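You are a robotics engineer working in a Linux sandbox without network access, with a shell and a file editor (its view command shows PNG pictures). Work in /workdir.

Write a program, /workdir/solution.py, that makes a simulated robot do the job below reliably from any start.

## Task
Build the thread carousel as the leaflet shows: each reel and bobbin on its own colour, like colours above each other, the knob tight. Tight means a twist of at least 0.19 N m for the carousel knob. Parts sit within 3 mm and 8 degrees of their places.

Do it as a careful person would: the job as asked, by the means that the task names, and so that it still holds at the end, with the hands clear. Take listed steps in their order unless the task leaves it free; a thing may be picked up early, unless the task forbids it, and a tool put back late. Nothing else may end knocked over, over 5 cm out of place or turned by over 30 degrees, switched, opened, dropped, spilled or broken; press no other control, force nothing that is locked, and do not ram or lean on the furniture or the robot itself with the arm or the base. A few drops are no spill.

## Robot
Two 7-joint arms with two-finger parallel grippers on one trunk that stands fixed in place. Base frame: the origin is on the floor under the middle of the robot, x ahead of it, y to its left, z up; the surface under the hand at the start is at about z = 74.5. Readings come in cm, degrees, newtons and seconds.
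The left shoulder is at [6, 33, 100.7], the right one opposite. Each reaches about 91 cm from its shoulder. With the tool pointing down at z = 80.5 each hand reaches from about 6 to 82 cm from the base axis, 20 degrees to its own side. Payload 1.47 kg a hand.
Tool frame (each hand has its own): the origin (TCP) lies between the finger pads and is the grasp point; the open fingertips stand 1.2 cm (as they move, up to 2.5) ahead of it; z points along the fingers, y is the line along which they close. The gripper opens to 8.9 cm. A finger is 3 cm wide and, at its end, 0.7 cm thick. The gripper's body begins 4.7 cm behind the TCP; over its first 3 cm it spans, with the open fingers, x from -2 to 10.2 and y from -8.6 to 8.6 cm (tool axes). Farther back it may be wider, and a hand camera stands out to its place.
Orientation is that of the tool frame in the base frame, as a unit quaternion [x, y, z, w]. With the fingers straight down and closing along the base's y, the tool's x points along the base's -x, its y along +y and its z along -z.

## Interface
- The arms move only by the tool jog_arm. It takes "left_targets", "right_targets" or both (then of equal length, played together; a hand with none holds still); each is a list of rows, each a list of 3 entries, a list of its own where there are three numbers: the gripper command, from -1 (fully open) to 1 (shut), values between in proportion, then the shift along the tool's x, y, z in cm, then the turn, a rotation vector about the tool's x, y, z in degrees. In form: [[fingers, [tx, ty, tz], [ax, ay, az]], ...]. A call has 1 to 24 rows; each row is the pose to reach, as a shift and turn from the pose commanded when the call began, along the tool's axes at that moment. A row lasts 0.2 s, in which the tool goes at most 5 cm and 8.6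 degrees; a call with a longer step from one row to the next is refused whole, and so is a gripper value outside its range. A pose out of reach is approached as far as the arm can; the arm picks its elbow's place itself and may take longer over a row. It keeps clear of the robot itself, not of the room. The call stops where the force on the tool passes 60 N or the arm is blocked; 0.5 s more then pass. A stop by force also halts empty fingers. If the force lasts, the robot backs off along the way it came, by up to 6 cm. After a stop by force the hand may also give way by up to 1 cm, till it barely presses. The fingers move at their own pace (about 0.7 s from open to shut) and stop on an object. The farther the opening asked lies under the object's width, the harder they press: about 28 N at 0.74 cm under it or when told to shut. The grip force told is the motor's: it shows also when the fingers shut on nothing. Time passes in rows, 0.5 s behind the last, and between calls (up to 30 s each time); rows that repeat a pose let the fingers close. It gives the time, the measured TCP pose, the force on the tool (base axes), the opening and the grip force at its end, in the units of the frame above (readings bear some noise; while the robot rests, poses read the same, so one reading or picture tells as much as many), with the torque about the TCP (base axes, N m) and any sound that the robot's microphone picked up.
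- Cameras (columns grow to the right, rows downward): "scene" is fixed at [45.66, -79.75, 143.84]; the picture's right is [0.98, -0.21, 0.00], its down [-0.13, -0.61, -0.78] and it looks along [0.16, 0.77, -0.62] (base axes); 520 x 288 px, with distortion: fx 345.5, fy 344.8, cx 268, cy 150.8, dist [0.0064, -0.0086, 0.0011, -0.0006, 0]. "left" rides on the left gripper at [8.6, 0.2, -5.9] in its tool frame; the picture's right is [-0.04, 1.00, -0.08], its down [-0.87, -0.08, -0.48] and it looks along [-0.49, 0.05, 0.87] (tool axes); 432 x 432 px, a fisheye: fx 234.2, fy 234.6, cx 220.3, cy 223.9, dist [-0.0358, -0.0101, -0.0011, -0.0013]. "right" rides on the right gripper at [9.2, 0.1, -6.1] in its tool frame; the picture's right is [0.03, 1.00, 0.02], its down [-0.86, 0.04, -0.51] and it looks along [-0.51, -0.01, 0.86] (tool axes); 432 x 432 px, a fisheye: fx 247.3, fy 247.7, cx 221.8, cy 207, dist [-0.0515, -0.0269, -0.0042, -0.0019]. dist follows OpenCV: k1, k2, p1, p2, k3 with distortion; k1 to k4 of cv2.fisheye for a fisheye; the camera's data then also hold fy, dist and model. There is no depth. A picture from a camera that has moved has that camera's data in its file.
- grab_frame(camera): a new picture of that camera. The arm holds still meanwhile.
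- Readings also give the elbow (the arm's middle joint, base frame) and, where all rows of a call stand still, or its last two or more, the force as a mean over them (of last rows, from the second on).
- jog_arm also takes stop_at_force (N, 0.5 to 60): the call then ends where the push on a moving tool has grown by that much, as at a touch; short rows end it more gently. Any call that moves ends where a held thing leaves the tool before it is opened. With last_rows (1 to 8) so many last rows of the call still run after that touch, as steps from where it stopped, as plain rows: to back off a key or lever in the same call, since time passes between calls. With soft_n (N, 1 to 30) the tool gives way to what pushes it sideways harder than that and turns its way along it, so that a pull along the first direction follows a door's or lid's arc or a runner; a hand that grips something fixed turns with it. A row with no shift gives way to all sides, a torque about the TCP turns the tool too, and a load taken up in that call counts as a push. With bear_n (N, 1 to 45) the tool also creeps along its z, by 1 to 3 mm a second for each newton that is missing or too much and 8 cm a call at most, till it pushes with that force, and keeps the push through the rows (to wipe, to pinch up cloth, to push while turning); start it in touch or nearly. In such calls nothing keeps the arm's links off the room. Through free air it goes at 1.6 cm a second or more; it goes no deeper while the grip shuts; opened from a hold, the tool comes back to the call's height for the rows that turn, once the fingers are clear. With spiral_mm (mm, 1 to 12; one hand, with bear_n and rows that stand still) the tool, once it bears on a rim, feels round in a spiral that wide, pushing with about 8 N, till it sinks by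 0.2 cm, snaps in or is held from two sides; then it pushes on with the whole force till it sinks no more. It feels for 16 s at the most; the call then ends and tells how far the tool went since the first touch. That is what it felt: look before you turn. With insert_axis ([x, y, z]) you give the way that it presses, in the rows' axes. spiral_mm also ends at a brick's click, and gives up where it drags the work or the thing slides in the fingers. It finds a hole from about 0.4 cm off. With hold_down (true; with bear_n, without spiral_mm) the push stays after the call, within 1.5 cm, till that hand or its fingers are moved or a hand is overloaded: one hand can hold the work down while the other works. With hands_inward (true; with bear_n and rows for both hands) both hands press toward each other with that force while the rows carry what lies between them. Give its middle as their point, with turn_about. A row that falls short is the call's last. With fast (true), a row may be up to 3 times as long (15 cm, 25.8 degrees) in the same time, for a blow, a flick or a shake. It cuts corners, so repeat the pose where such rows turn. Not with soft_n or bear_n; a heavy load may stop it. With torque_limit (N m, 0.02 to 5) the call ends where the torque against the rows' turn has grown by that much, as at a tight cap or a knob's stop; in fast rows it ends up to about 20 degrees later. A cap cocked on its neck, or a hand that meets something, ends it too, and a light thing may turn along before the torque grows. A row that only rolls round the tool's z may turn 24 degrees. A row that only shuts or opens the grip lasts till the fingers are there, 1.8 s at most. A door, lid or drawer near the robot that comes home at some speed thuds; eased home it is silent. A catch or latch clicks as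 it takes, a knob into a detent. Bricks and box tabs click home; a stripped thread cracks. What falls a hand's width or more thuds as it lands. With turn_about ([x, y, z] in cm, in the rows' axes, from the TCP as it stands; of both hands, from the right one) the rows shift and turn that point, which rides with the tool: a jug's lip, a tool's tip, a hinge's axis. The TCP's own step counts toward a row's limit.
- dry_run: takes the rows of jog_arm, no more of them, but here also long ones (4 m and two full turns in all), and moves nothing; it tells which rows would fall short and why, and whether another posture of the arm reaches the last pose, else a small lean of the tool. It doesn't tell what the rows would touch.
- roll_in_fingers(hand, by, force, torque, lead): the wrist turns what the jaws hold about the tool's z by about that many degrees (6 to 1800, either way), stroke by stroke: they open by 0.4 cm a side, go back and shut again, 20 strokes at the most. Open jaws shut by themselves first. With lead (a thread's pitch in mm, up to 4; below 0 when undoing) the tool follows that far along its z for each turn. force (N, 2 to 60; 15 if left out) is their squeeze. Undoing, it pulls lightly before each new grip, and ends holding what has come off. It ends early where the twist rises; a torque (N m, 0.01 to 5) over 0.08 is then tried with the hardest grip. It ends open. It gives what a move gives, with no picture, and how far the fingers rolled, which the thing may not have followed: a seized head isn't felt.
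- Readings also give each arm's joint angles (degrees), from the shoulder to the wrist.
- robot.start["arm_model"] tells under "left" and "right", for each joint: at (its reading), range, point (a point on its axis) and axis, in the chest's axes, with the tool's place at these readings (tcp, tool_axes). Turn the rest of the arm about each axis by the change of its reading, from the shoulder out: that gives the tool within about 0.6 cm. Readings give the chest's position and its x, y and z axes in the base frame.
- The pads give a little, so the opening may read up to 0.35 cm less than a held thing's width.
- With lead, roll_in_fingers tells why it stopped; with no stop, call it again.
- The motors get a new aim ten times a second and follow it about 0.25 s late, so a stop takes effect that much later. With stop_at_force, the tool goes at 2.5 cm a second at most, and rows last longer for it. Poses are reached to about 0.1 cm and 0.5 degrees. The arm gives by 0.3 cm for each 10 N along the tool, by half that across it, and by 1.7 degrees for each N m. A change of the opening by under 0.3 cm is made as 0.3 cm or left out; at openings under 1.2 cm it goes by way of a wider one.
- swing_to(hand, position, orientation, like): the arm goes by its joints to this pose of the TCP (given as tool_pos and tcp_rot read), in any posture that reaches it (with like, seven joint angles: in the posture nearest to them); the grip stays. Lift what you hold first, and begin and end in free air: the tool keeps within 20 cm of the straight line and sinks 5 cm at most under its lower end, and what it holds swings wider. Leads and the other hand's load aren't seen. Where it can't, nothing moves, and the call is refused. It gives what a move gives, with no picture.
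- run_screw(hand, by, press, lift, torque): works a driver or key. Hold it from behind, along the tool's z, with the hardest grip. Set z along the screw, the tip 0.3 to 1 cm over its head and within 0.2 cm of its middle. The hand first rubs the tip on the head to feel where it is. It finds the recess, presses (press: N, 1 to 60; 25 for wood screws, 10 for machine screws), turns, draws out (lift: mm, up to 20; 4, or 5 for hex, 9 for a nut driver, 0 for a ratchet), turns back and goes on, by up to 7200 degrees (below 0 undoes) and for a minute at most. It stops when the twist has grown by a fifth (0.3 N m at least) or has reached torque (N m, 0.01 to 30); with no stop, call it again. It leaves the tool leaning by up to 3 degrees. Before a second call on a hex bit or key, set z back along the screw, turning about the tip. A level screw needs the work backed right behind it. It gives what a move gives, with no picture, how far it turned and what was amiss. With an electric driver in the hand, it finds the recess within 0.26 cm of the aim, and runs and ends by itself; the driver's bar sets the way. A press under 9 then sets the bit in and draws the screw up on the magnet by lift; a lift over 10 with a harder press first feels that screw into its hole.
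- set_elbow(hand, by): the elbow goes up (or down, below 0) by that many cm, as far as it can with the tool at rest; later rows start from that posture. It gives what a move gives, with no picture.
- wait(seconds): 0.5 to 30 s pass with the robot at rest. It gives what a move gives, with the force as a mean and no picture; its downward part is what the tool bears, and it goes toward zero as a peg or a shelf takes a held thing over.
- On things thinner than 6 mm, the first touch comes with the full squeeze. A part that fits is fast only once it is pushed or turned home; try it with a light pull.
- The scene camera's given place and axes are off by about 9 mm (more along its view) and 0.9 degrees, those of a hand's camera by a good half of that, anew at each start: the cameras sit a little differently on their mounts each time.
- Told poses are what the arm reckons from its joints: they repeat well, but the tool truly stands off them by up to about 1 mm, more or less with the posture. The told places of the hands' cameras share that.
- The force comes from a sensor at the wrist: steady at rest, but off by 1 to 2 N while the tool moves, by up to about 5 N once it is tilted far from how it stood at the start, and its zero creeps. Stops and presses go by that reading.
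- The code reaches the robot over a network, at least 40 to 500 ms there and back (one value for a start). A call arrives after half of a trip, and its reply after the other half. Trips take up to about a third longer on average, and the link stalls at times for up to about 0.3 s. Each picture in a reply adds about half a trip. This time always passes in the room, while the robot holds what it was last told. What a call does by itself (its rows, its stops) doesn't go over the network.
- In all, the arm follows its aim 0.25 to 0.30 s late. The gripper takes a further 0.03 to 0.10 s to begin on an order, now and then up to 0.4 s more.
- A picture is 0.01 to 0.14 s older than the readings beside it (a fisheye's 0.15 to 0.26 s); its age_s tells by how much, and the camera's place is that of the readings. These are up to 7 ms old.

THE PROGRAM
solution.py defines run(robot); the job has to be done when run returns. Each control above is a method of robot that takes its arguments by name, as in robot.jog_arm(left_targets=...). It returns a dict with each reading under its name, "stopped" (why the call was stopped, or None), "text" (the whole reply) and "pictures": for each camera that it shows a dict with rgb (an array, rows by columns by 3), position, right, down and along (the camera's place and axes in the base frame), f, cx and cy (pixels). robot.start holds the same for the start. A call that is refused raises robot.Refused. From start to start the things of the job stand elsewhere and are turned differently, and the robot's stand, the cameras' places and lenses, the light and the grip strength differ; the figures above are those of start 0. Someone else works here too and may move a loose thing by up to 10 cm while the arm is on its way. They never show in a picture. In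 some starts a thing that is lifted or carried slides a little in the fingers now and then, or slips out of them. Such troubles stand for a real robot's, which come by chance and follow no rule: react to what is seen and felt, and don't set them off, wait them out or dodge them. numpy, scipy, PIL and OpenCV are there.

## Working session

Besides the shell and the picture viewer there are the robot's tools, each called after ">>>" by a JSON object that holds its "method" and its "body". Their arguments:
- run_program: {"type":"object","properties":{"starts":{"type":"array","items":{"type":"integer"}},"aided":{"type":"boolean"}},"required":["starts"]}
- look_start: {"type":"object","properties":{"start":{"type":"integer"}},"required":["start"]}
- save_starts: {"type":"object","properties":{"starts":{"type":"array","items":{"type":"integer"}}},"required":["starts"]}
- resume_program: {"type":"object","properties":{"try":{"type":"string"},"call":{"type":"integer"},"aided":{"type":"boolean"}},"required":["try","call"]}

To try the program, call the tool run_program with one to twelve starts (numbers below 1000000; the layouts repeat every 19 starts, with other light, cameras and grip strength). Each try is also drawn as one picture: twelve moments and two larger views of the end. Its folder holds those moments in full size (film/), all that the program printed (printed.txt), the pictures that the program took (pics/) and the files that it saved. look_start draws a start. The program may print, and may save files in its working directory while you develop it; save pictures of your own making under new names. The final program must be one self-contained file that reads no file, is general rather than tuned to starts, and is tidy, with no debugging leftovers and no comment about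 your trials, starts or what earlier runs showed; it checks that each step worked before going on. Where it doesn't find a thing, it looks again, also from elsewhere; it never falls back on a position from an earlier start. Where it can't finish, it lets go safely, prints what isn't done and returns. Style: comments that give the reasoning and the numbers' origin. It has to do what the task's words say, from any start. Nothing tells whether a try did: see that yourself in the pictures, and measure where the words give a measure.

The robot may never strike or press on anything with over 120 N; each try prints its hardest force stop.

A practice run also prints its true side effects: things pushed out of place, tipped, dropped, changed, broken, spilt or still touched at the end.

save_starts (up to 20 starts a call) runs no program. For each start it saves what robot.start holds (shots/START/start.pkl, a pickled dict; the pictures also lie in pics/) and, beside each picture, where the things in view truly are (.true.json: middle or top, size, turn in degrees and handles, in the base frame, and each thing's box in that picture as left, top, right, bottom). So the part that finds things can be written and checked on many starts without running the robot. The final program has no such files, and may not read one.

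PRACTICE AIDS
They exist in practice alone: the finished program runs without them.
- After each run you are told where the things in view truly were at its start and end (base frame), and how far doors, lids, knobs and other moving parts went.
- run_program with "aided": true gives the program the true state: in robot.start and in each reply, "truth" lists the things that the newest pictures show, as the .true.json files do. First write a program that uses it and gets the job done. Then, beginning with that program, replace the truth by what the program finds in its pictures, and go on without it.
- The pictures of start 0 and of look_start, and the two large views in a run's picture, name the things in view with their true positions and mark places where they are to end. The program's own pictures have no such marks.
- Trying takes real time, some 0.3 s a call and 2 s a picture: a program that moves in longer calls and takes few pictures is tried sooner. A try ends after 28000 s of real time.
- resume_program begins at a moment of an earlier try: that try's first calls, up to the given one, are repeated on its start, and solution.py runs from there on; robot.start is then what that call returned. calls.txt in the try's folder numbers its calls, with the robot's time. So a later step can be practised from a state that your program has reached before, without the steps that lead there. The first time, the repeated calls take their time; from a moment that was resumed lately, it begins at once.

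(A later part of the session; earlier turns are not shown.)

View /workdir/view/sc0.png

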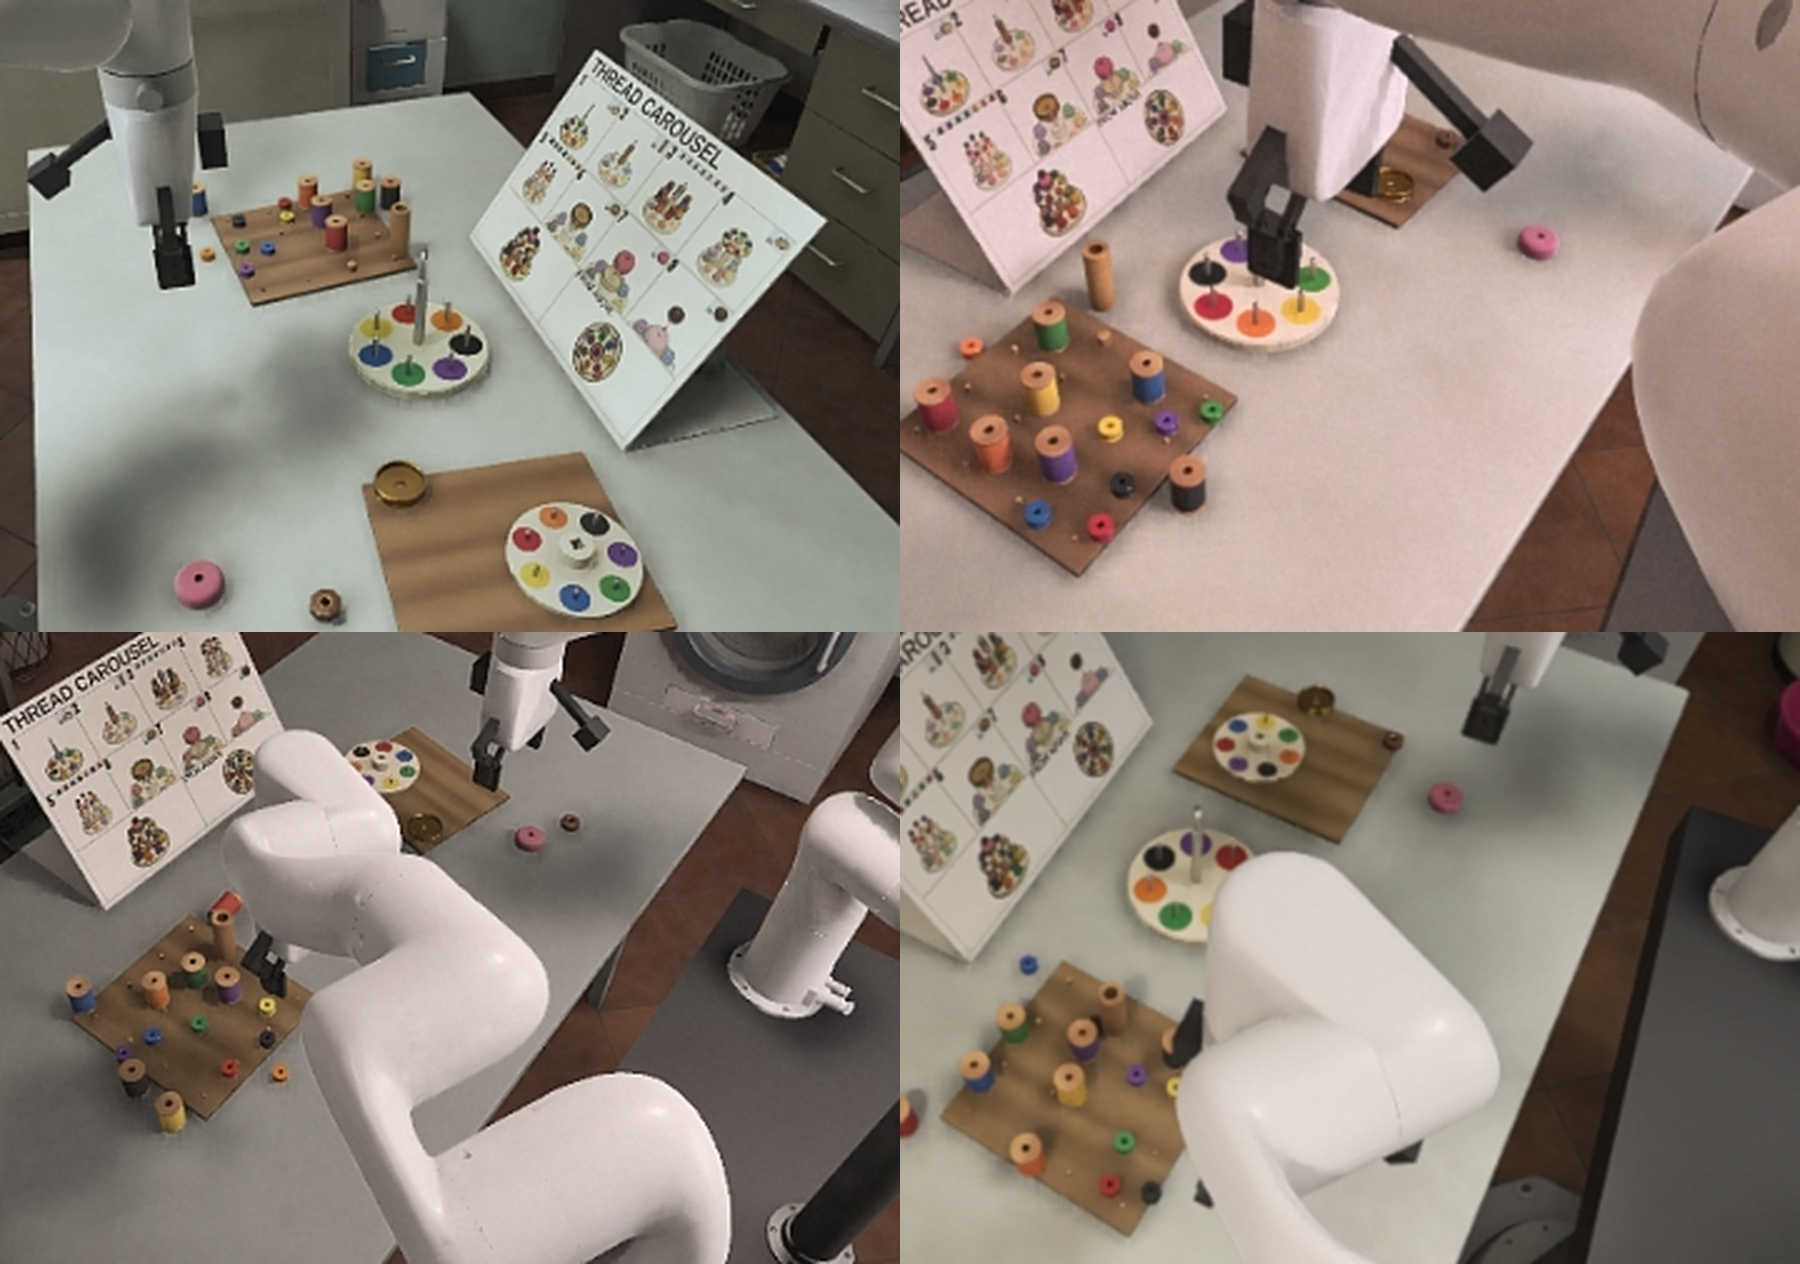

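View /workdir/view/sc1.png

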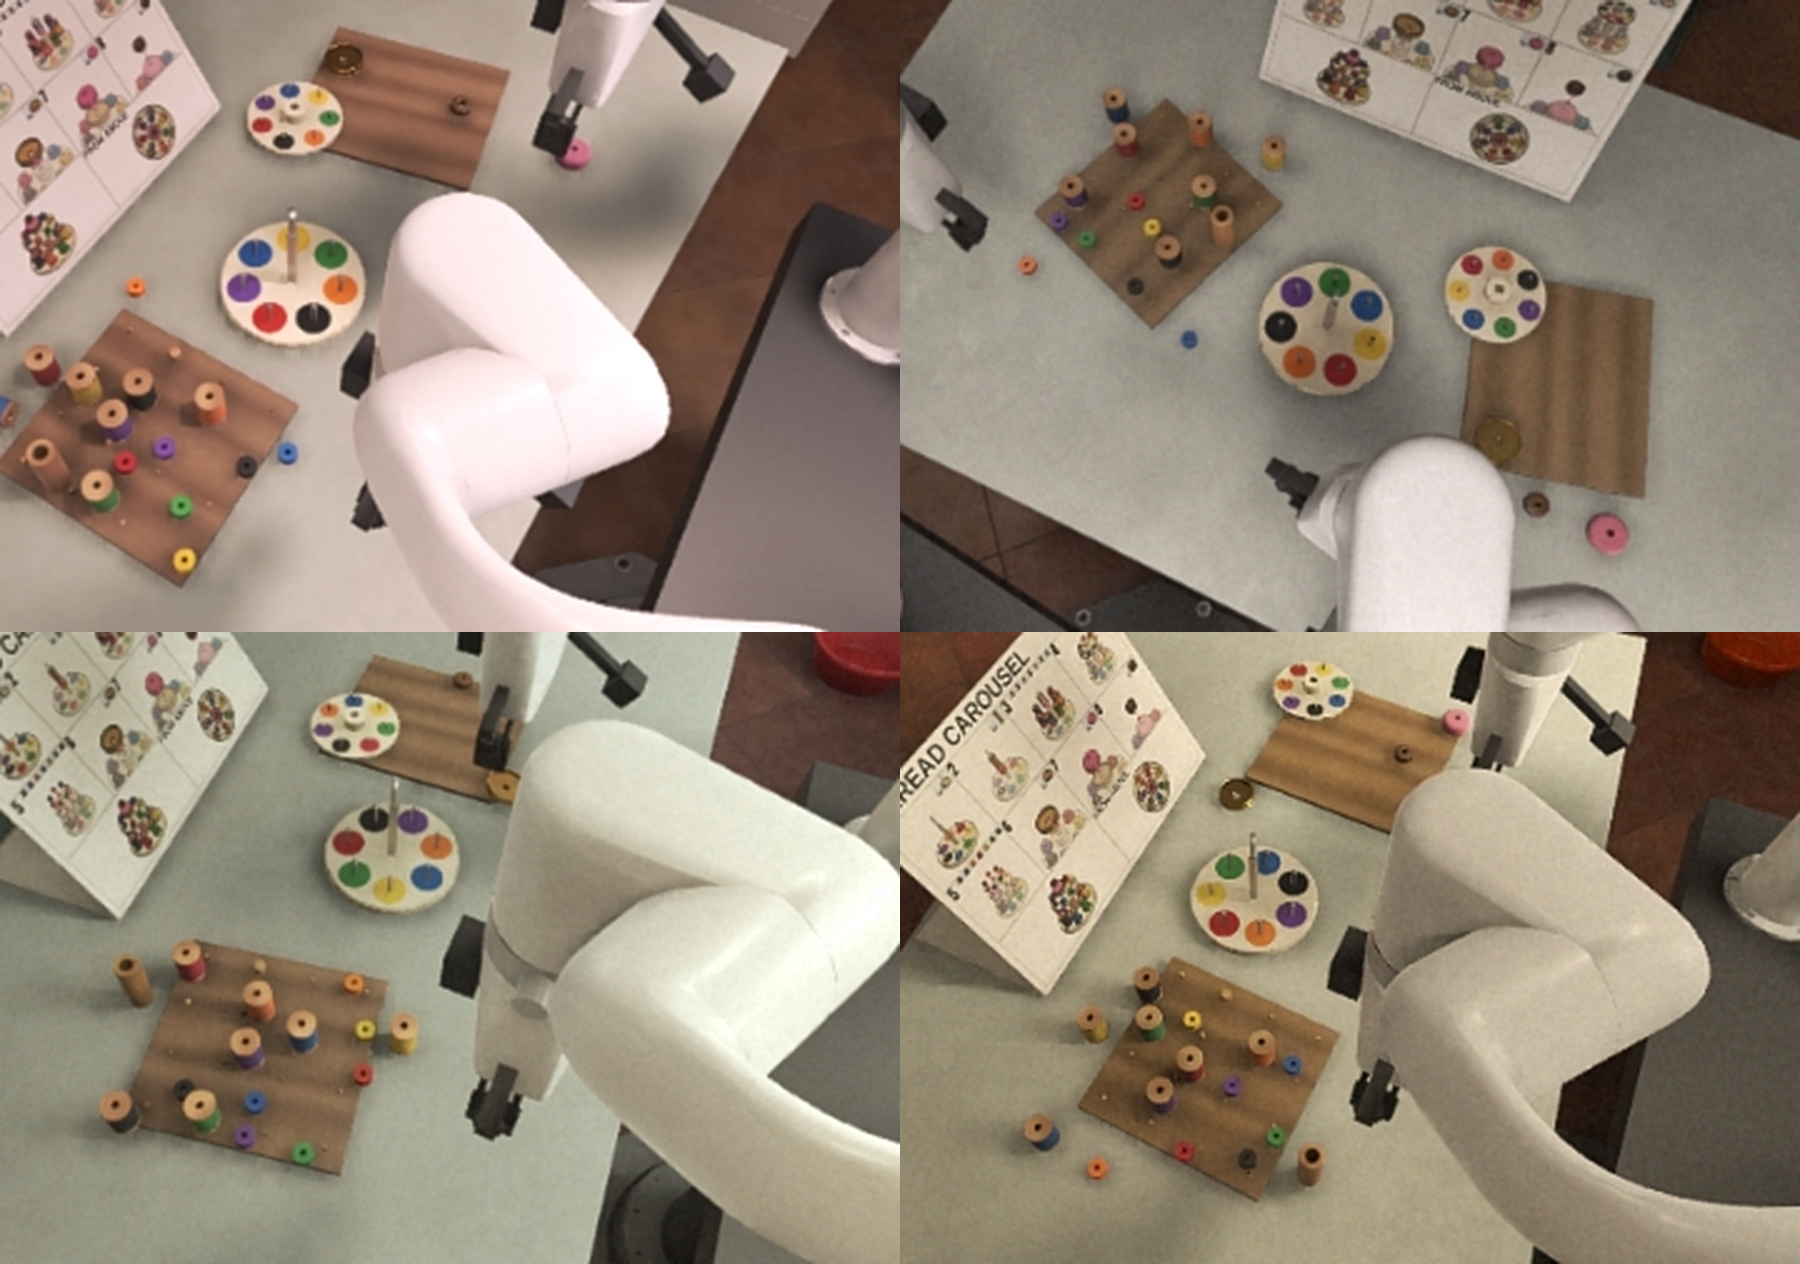

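View /workdir/view/sc2.png

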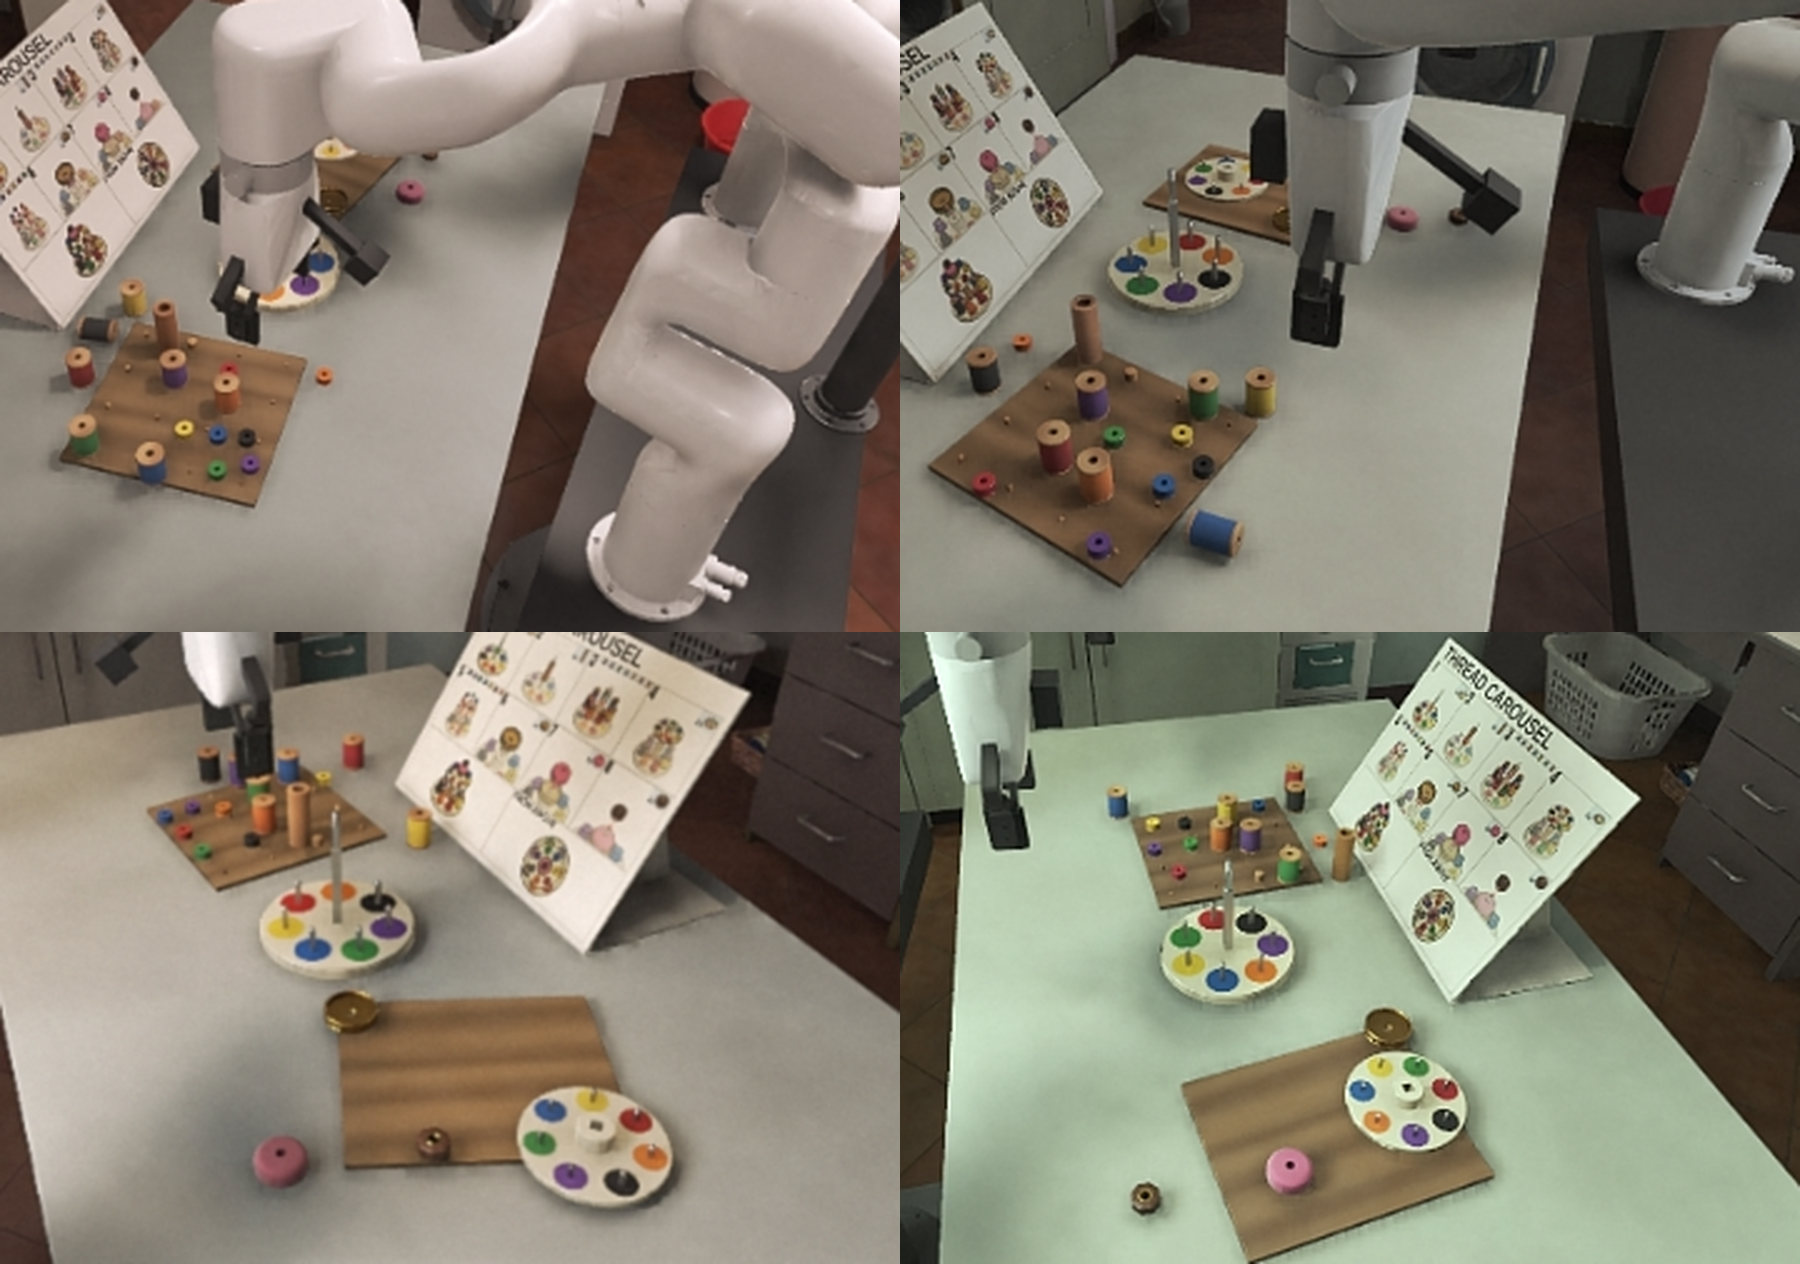

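View /workdir/view/sc3.png

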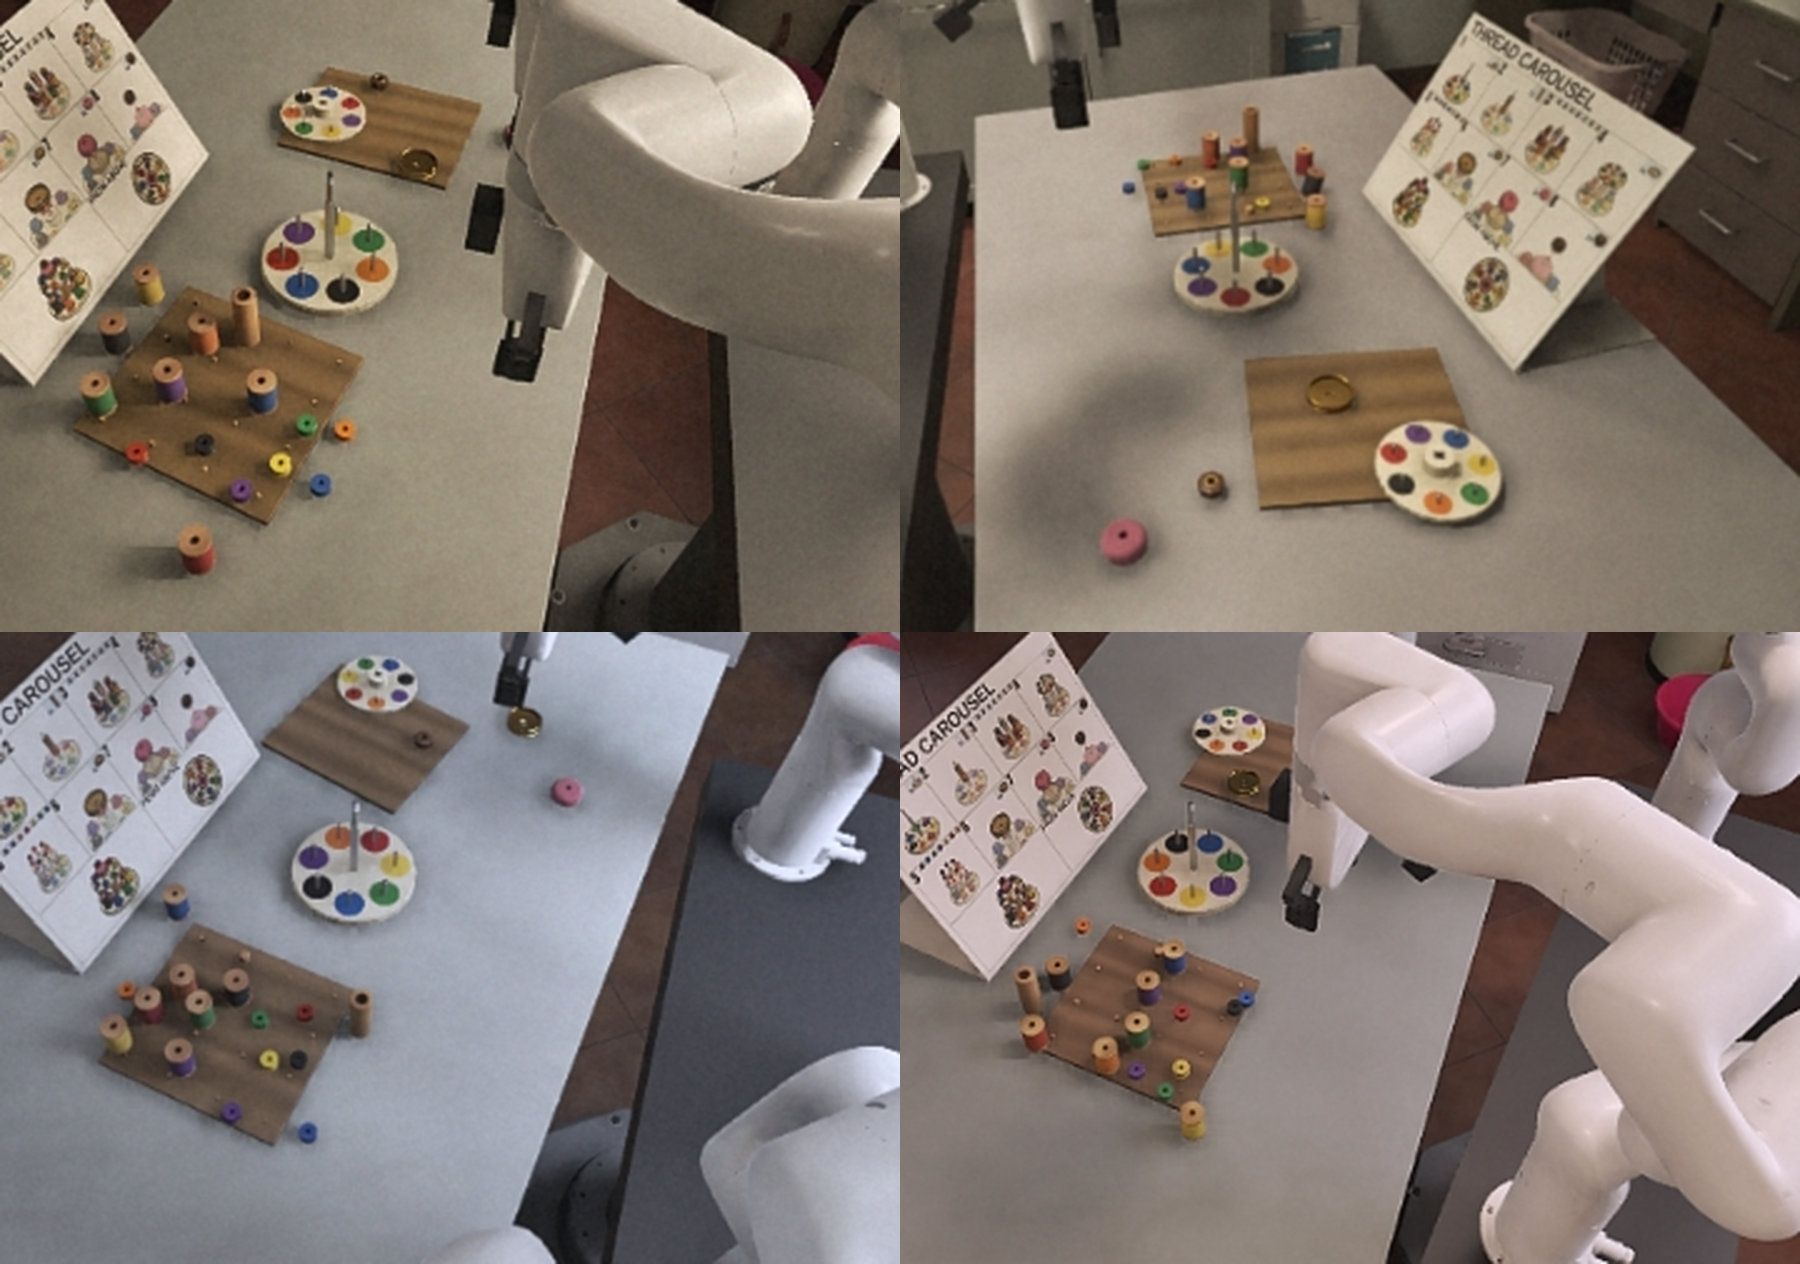

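View /workdir/view/sc4.png

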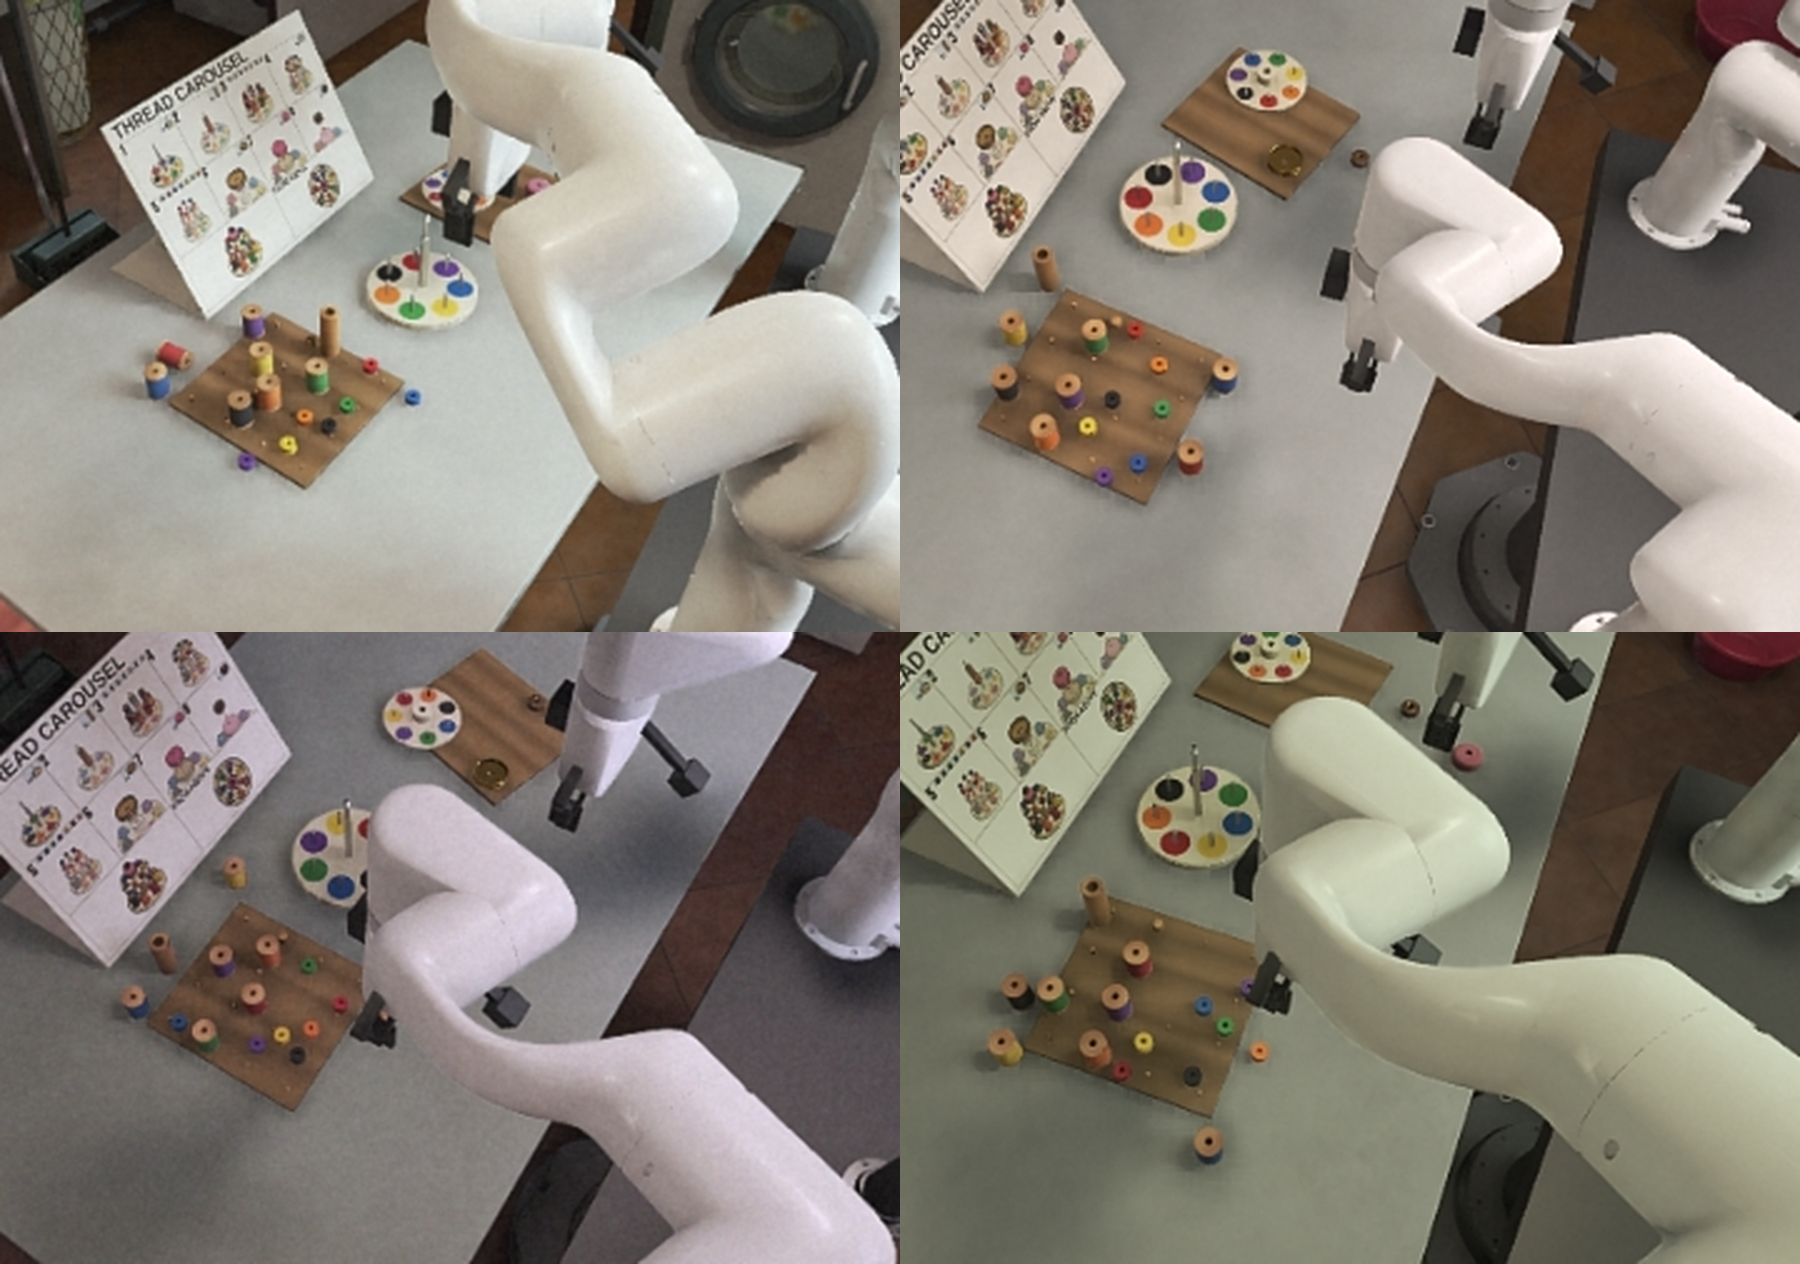

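```bash
cd /workdir; cat > dev/lib0.py <<'E'
import numpy as np, cv2, pickle, time
from scipy.spatial.transform import Rotation as Rot

DOWN = np.diag([-1., 1., -1.])
def rz(a): return Rot.from_euler('z', a, degrees=True).as_matrix()
def ry(a): return Rot.from_euler('y', a, degrees=True).as_matrix()
def rx(a): return Rot.from_euler('x', a, degrees=True).as_matrix()

class Bot:
    def __init__(s, robot):
        s.r = robot; s.last = robot.start; s.g = {'left': -1., 'right': -1.}; s.n = 0; s.shots = []
    def pose(s, h):
        return np.array(s.last[h + '_tool_pos'], float), Rot.from_quat(s.last[h + '_tcp_rot']).as_matrix()
    def force(s, h): return np.array(s.last[h + '_ft_force'], float)
    def move(s, h, p=None, R=None, g=None, step=4.5, ang=8., hold=0, **kw):
        p0, R0 = s.pose(h)
        p = p0 if p is None else np.array(p, float); R = R0 if R is None else R
        if g is not None: s.g[h] = g
        for _ in range(5):
            p0, R0 = s.pose(h)
            d = R0.T @ (p - p0); w = Rot.from_matrix(R0.T @ R).as_rotvec(degrees=True)
            n = max(1, int(np.ceil(max(np.linalg.norm(d) / step, np.linalg.norm(w) / ang))))
            rows = [[s.g[h], list(d * i / n), list(w * i / n)] for i in range(1, min(n, 24) + 1)]
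            rows = (rows + [rows[-1]] * hold)[:24]
            s.last = s.r.jog_arm(**{h + '_targets': rows}, **kw)
            if n <= 24 or s.last['stopped']: break
        p1, R1 = s.pose(h)
        print(h, 'move', np.round(p, 2), 'err', np.round(p1 - p, 2), np.round(Rot.from_matrix(R1 @ R.T).as_rotvec(degrees=True), 2), 'F', s.last[h + '_ft_force'], 'open', s.last[h + '_opening'], s.last[h + '_gripper_force'], 'stop', s.last['stopped'], 't', s.last['time'], 'pics', list(s.last.get('pictures', {})))
        return s.last
    def grab(s, h, tag=''):
        r = s.r.grab_frame(camera=h)
        d = dict(r); d['tag'] = tag; d['cam'] = h; d['last'] = {k: v for k, v in s.last.items() if k != 'pictures'}
        s.shots.append(d)
        return r['pictures'][h]
    def save(s):
        pickle.dump(s.shots, open('shots.pkl', 'wb'))
E
cat > dev/e1.py <<'E'
def run(robot):
    b = Bot(robot)
    print(robot.start.get('truth'))
    try:
        r = b.move('right', [55, -5, 105], ry(-25) @ DOWN); print(r['text'])
        b.grab('right', 'leaf0'); print(b.shots[-1]['text']); print(b.shots[-1].keys())
        for y, x, z in [(-12, 80, 101), (0, 80, 101), (-12, 80, 95)]:
            b.move('right', [x, y, z], ry(-35) @ DOWN); b.grab('right', 'leaf')
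        b.move('right', [66, -4.5, 102], DOWN)
        b.move('right', [71.2, -4.5, 95], DOWN); b.grab('right', 'base')
        b.move('right', [60, -30, 98], DOWN); b.grab('right', 'rightboard'); print(b.shots[-1].get('truth'))
        b.move('right', [50, -30, 88], DOWN); b.grab('right', 'rightboard'); print(b.shots[-1].get('truth'))
        b.move('right', [70, -32, 88], DOWN); b.grab('right', 'rightboard'); print(b.shots[-1].get('truth'))
        b.move('right', [45, -35, 100], DOWN)
        for y, x, z in [(8, 80, 101), (8, 80, 95)]:
            b.move('left', [x, y, z], ry(-35) @ DOWN); b.grab('left', 'leaf')
        b.move('left', [62, 24, 95], DOWN); b.grab('left', 'board')
        b.move('left', [62, 24, 88], DOWN); b.grab('left', 'board')
        for g in [-0.5, 0, 0.5, 1]:
            b.move('left', g=g); b.grab('left', 'g%s' % g)
    finally:
        b.save()
E
cat dev/lib0.py dev/e1.py > solution.py
```

```text
(no output)
```

>>> {"method": "run_program", "body": {"starts": [0], "aided": true}}

```text
start 0: the program ran to its end; ended at 32 s after 34 calls; force stops 0; side effects: none; picture: runs/003_start0/film.png
truly, at the start (base frame, cm): carousel base middle [71.2, -4.5, 82.1], turned 126.0 degrees; orange cotton reel middle [64.2, 30.1, 77.5], turned -126.0 degrees; orange machine bobbin middle [48.4, 20.7, 75.1], turned 73.0 degrees; red cotton reel middle [66.1, 18.4, 77.5], turned 33.0 degrees; red machine bobbin middle [60.7, 30.4, 75.8], turned 63.0 degrees; yellow cotton reel middle [73.5, 34.7, 76.7], turned -5.0 degrees; yellow machine bobbin middle [60.4, 26.4, 75.8], turned -34.0 degrees; blue cotton reel middle [48.0, 32.9, 76.7], turned -106.0 degrees; blue machine bobbin middle [56.6, 19.2, 75.8], turned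 -161.0 degrees; green cotton reel middle [72.2, 27.0, 77.5], turned -97.0 degrees; green machine bobbin middle [53.2, 20.2, 75.8], turned 46.0 degrees; purple cotton reel middle [65.2, 24.3, 77.5], turned 108.0 degrees; purple machine bobbin middle [53.1, 14.6, 75.8], turned -17.0 degrees; black cotton reel middle [76.3, 28.5, 76.7], turned -175.0 degrees; black machine bobbin middle [53.5, 27.0, 75.8], turned -50.0 degrees; wooden spacer middle [74.1, 14.9, 79.0], turned 164.0 degrees
truly, at the end (base frame, cm): carousel base middle [71.2, -4.5, 82.1], turned 126.0 degrees; orange cotton reel middle [64.2, 30.1, 77.5], turned -126.0 degrees; orange machine bobbin middle [48.4, 20.7, 75.1], turned 73.0 degrees; red cotton reel middle [66.1, 18.4, 77.5], turned 33.0 degrees; red machine bobbin middle [60.7, 30.4, 75.8], turned 63.0 degrees; yellow cotton reel middle [73.5, 34.7, 76.7], turned -5.0 degrees; yellow machine bobbin middle [60.4, 26.4, 75.8], turned -34.0 degrees; blue cotton reel middle [48.0, 32.9, 76.7], turned -106.0 degrees; blue machine bobbin middle [56.6, 19.2, 75.8], turned -161.0 degrees; green cotton reel middle [72.2, 27.0, 77.5], turned -97.0 degrees; green machine bobbin middle [53.2, 20.2, 75.8], turned 46.0 degrees; purple cotton reel middle [65.2, 24.3, 77.5], turned 108.0 degrees; purple machine bobbin middle [53.1, 14.6, 75.8], turned -17.0 degrees; black cotton reel middle [76.3, 28.5, 76.7], turned -175.0 degrees; black machine bobbin middle [53.5, 27.0, 75.8], turned -50.0 degrees; wooden spacer middle [74.1, 14.9, 79.0], turned 164.0 degrees
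ne bobbin', 'centre': [60.4, 26.4, 75.8], 'size': [2.0, 2.0, 1.1], 'yaw': -34.0, 'tilt': 0, 'foot_top_z': [75.3, 76.4]}, {'name': 'blue cotton reel', 'centre': [48.0, 32.9, 76.7], 'size': [3.0, 2.9, 4.4], 'yaw': -106.0, 'tilt': 0, 'foot_top_z': [74.5, 78.9]}, {'name': 'blue machine bobbin', 'centre': [56.6, 19.2, 75.8], 'size': [2.0, 2.0, 1.1], 'yaw': -161.0, 'tilt': 0, 'foot_top_z': [75.3, 76.4]}, {'name': 'green cotton reel', 'centre': [72.2, 27.0, 77.5], 'size': [3.0, 2.9, 4.4], 'yaw': -97.0, 'tilt': 0, 'foot_top_z': [75.3, 79.6]}, {'name': 'green machine bobbin', 'centre': [53.2, 20.2, 75.8], 'size': [2.0, 2.0, 1.1], 'yaw': 46.0, 'tilt': 0, 'foot_top_z': [75.3, 76.4]}, {'name': 'purple cotton reel', 'centre': [65.2, 24.3, 77.5], 'size': [3.0, 2.9, 4.4], 'yaw': 108.0, 'tilt': 0, 'foot_top_z': [75.3, 79.6]}, {'name': 'purple machine bobbin', 'centre': [53.1, 14.6, 75.8], 'size': [2.0, 2.0, 1.1], 'yaw': -17.0, 'tilt': 0, 'foot_top_z': [75.3, 76.4]}, {'name': 'black cotton reel', 'centre': [76.3, 28.5, 76.7], 'size': [3.0, 2.9, 4.4], 'yaw': -175.0, 'tilt': 0, 'foot_top_z': [74.5, 78.9]}, {'name': 'black machine bobbin', 'centre': [53.5, 27.0, 75.8], 'size': [2.0, 2.0, 1.1], 'yaw': -50.0, 'tilt': 0, 'foot_top_z': [75.3, 76.4]}, {'name': 'wooden spacer', 'centre': [74.1, 14.9, 79.0], 'size': [2.7, 2.7, 7.5], 'yaw': 164.0, 'tilt': 0, 'foot_top_z': [75.3, 82.8]}]
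right move [ 45. -35. 100.] err [-0.14 -0.05 -0.18] [ 0.11 -0.8   0.11] F [0.0, 0.8, 0.4] open 8.88 0.1 stop None t 20.1 pics []
left move [ 80.   8. 101.] err [-0.02  0.    0.03] [-0.21  0.09  0.29] F [-0.2, 0.8, -0.1] open 8.88 0.0 stop None t 22.9 pics []
left move [80.  8. 95.] err [0.12 0.08 0.13] [ 0.18 -0.17 -0.18] F [0.0, 1.1, 1.3] open 8.88 0.0 stop None t 24.1 pics []
left move [62. 24. 95.] err [-0.12 -0.17 -0.07] [ 0.11 -0.23 -0.11] F [-0.2, -0.4, 0.0] open 8.88 0.1 stop None t 26.1 pics []
left move [62. 24. 88.] err [0.08 0.09 0.03] [ 0.11  0.   -0.11] F [0.3, 0.0, 0.3] open 8.88 0.1 stop None t 27.2 pics []
left move [62.08 24.09 88.03] err [-0.05  0.01 -0.08] [0.   0.11 0.  ] F [0.0, 0.0, -0.3] open 6.69 0.0 stop None t 28.4 pics []
left move [62.03 24.1  87.95] err [0.   0.   0.01] [0. 0. 0.] F [-0.2, 0.0, -0.1] open 4.47 0.1 stop None t 29.6 pics []
left move [62.03 24.1  87.96] err [0. 0. 0.] [0. 0. 0.] F [0.0, 0.0, -0.1] open 2.19 0.0 stop None t 30.8 pics []
left move [62.03 24.1  87.96] err [ 0.    0.   -0.01] [0. 0. 0.] F [-0.1, 0.2, -0.2] open 0.0 22.5 stop None t 31.9 pics []
```

```bash
cd /workdir; ls runs/003_start0 runs/003_start0/*/; cut -c1-260 runs/003_start0/printed.txt; cat runs/003_start0/calls.txt | cut -c1-200 | head
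```

```text
runs/003_start0:
calls.txt
film
film.png
pics
printed.txt
shots.pkl
solution.py

runs/003_start0/film/:
00_0s.png
01_7s.png
02_7s.png
03_13s.png
04_13s.png
05_20s.png
06_20s.png
07_26s.png
08_26s.png
09_32s.png
10_32s.png
11_32s.png

runs/003_start0/pics/:
000_left.json
000_left.png
000_right.json
000_right.png
000_scene.json
000_scene.png
002_right.json
002_right.png
004_right.json
004_right.png
006_right.json
006_right.png
009_right.json
009_right.png
012_right.json
012_right.png
015_right.json
015_right.png
017_right.json
017_right.png
019_right.json
019_right.png
023_left.json
023_left.png
025_left.json
025_left.png
028_left.json
028_left.png
030_left.json
030_left.png
032_left.json
032_left.png
034_left.json
034_left.png
036_left.json
036_left.png
039_left.json
039_left.png
[{'name': 'carousel base', 'centre': [71.2, -4.5, 82.1], 'size': [16.3, 16.3, 15.1], 'yaw': 126.0, 'tilt': 0, 'foot_top_z': [74.5, 89.6]}, {'name': 'orange cotton reel', 'centre': [64.2, 30.1, 77.5], 'size': [3.0, 2.9, 4.4], 'yaw': -126.0, 'tilt': 0, 'foot_top
right move [ 55.  -5. 105.] err [-0.01 -0.01 -0.01] [-0.09  0.29 -0.14] F [-0.1, 0.0, 0.0] open 8.88 0.1 stop None t 1.4 pics []
time: 1.4
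left_tool_pos: [39.8, 23.58, 106.85]
left_tcp_rot: [0.0, 1.0, 0.0, 0.0]
left_ft_force: [-0.2, 0.0, 0.1]
left_torque: [-0.01, -0.03, 0.0]
left_opening: 8.88
left_gripper_force: 0.0
left_joint angles: [60.3, -31.5, -33.8, 123.7, -17.0, 83.7, -147.4]
left_elbow: [2.79, 44.5, 128.0]
right_tool_pos: [54.99, -5.01, 104.99]
right_tcp_rot: [0.001, 0.977, -0.001, 0.214]
right_ft_force: [-0.1, 0.0, 0.0]
right_torque: [0.01, -0.02, 0.0]
right_opening: 8.88
right_gripper_force: 0.1
right_joint angles: [35.8, 1.2, -1.7, 109.3, -17.9, 50.1, -136.5]
right_elbow: [10.8, -29.69, 129.89]
right joints allow a turn about the tool's z of: [310.0, -30.0]
chest position: [-0.0, -0.0, 100.68]
chest axes: [[1.0, 0.0, 0.0], [0.0, 1.0, 0.0], [0.0, 0.0, 1.0]]
taken
dict_keys(['stopped', 'text', 'taken', 'truth', 'pictures', 'tag', 'cam', 'last'])
right move [ 80. -12. 101.] err [0.1  0.   0.06] [ 0.22 -0.17  0.07] F [0.0, 0.0, -0.4] open 8.88 0.1 stop None t 3.5 pics []
right move [ 80.   0. 101.] err [ 0.01 -0.05  0.12] [-0.11 -0.17 -0.03] F [-0.2, -0.4, 0.1] open 8.88 0.0 stop None t 4.9 pics []
right move [ 80. -12.  95.] err [-0.03  0.28 -0.03] [-0.14 -0.17  0.07] F [-0.1, -0.1, -0.1] open 8.88 0.0 stop None t 7.0 pics []
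right move [ 66.   -4.5 102. ] err [-0.01 -0.25  0.08] [ 0.11  0.34 -0.11] F [0.1, -0.1, -0.4] open 8.88 0.1 stop None t 9.6 pics []
right move [71.2 -4.5 95. ] err [-3.14 -0.16  4.09] [ 0.11  0.11 -0.11] F [0.1, -0.1, 0.0] open 8.88 0.1 stop None t 11.3 pics []
right move [ 60. -30.  98.] err [0.08 0.17 0.07] [ 0.23 -0.11  0.23] F [0.0, 1.3, 0.5] open 8.88 0.0 stop None t 13.5 pics []
[{'name': 'carousel base', 'centre': [71.2, -4.5, 82.1], 'size': [16.3, 16.3, 15.1], 'yaw': 126.0, 'tilt': 0, 'foot_top_z': [74.5, 89.6]}, {'name': 'orange cotton reel', 'centre': [64.2, 30.1, 77.5], 'size': [3.0, 2.9, 4.4], 'yaw': -126.0, 'tilt': 0, 'foot_top
right move [ 50. -30.  88.] err [ 0.08 -0.29 -0.18] [-0.34  0.11  0.11] F [0.0, 0.0, 0.1] open 8.88 0.1 stop None t 15.9 pics []
[{'name': 'carousel base', 'centre': [71.2, -4.5, 82.1], 'size': [16.3, 16.3, 15.1], 'yaw': 126.0, 'tilt': 0, 'foot_top_z': [74.5, 89.6]}, {'name': 'orange cotton reel', 'centre': [64.2, 30.1, 77.5], 'size': [3.0, 2.9, 4.4], 'yaw': -126.0, 'tilt': 0, 'foot_top
right move [ 70. -32.  88.] err [ 0.01  0.05 -0.07] [-0.34  0.46  0.23] F [0.5, 0.0, 0.1] open 8.88 0.0 stop None t 17.7 pics []
[{'name': 'carousel base', 'centre': [71.2, -4.5, 82.1], 'size': [16.3, 16.3, 15.1], 'yaw': 126.0, 'tilt': 0, 'foot_top_z': [74.5, 89.6]}, {'name': 'orange cotton reel', 'centre': [64.2, 30.1, 77.5], 'size': [3.0, 2.9, 4.4], 'yaw': -126.0, 'tilt': 0, 'foot_top
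right move [ 45. -35. 100.] err [-0.14 -0.05 -0.18] [ 0.11 -0.8   0.11] F [0.0, 0.8, 0.4] open 8.88 0.1 stop None t 20.1 pics []
left move [ 80.   8. 101.] err [-0.02  0.    0.03] [-0.21  0.09  0.29] F [-0.2, 0.8, -0.1] open 8.88 0.0 stop None t 22.9 pics []
left move [80.  8. 95.] err [0.12 0.08 0.13] [ 0.18 -0.17 -0.18] F [0.0, 1.1, 1.3] open 8.88 0.0 stop None t 24.1 pics []
left move [62. 24. 95.] err [-0.12 -0.17 -0.07] [ 0.11 -0.23 -0.11] F [-0.2, -0.4, 0.0] open 8.88 0.1 stop None t 26.1 pics []
left move [62. 24. 88.] err [0.08 0.09 0.03] [ 0.11  0.   -0.11] F [0.3, 0.0, 0.3] open 8.88 0.1 stop None t 27.2 pics []
left move [62.08 24.09 88.03] err [-0.05  0.01 -0.08] [0.   0.11 0.  ] F [0.0, 0.0, -0.3] open 6.69 0.0 stop None t 28.4 pics []
left move [62.03 24.1  87.95] err [0.   0.   0.01] [0. 0. 0.] F [-0.2, 0.0, -0.1] open 4.47 0.1 stop None t 29.6 pics []
left move [62.03 24.1  87.96] err [0. 0. 0.] [0. 0. 0.] F [0.0, 0.0, -0.1] open 2.19 0.0 stop None t 30.8 pics []
left move [62.03 24.1  87.96] err [ 0.    0.   -0.01] [0. 0. 0.] F [-0.1, 0.2, -0.2] open 0.0 22.5 stop None t 31.9 pics []
1 1.4 s jog_arm
2 1.5 s grab_frame
3 3.5 s jog_arm
4 3.6 s grab_frame
5 4.9 s jog_arm
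6 5.0 s grab_frame
7 7.0 s jog_arm
8 7.1 s grab_frame
9 9.6 s jog_arm
10 11.3 s jog_arm
```

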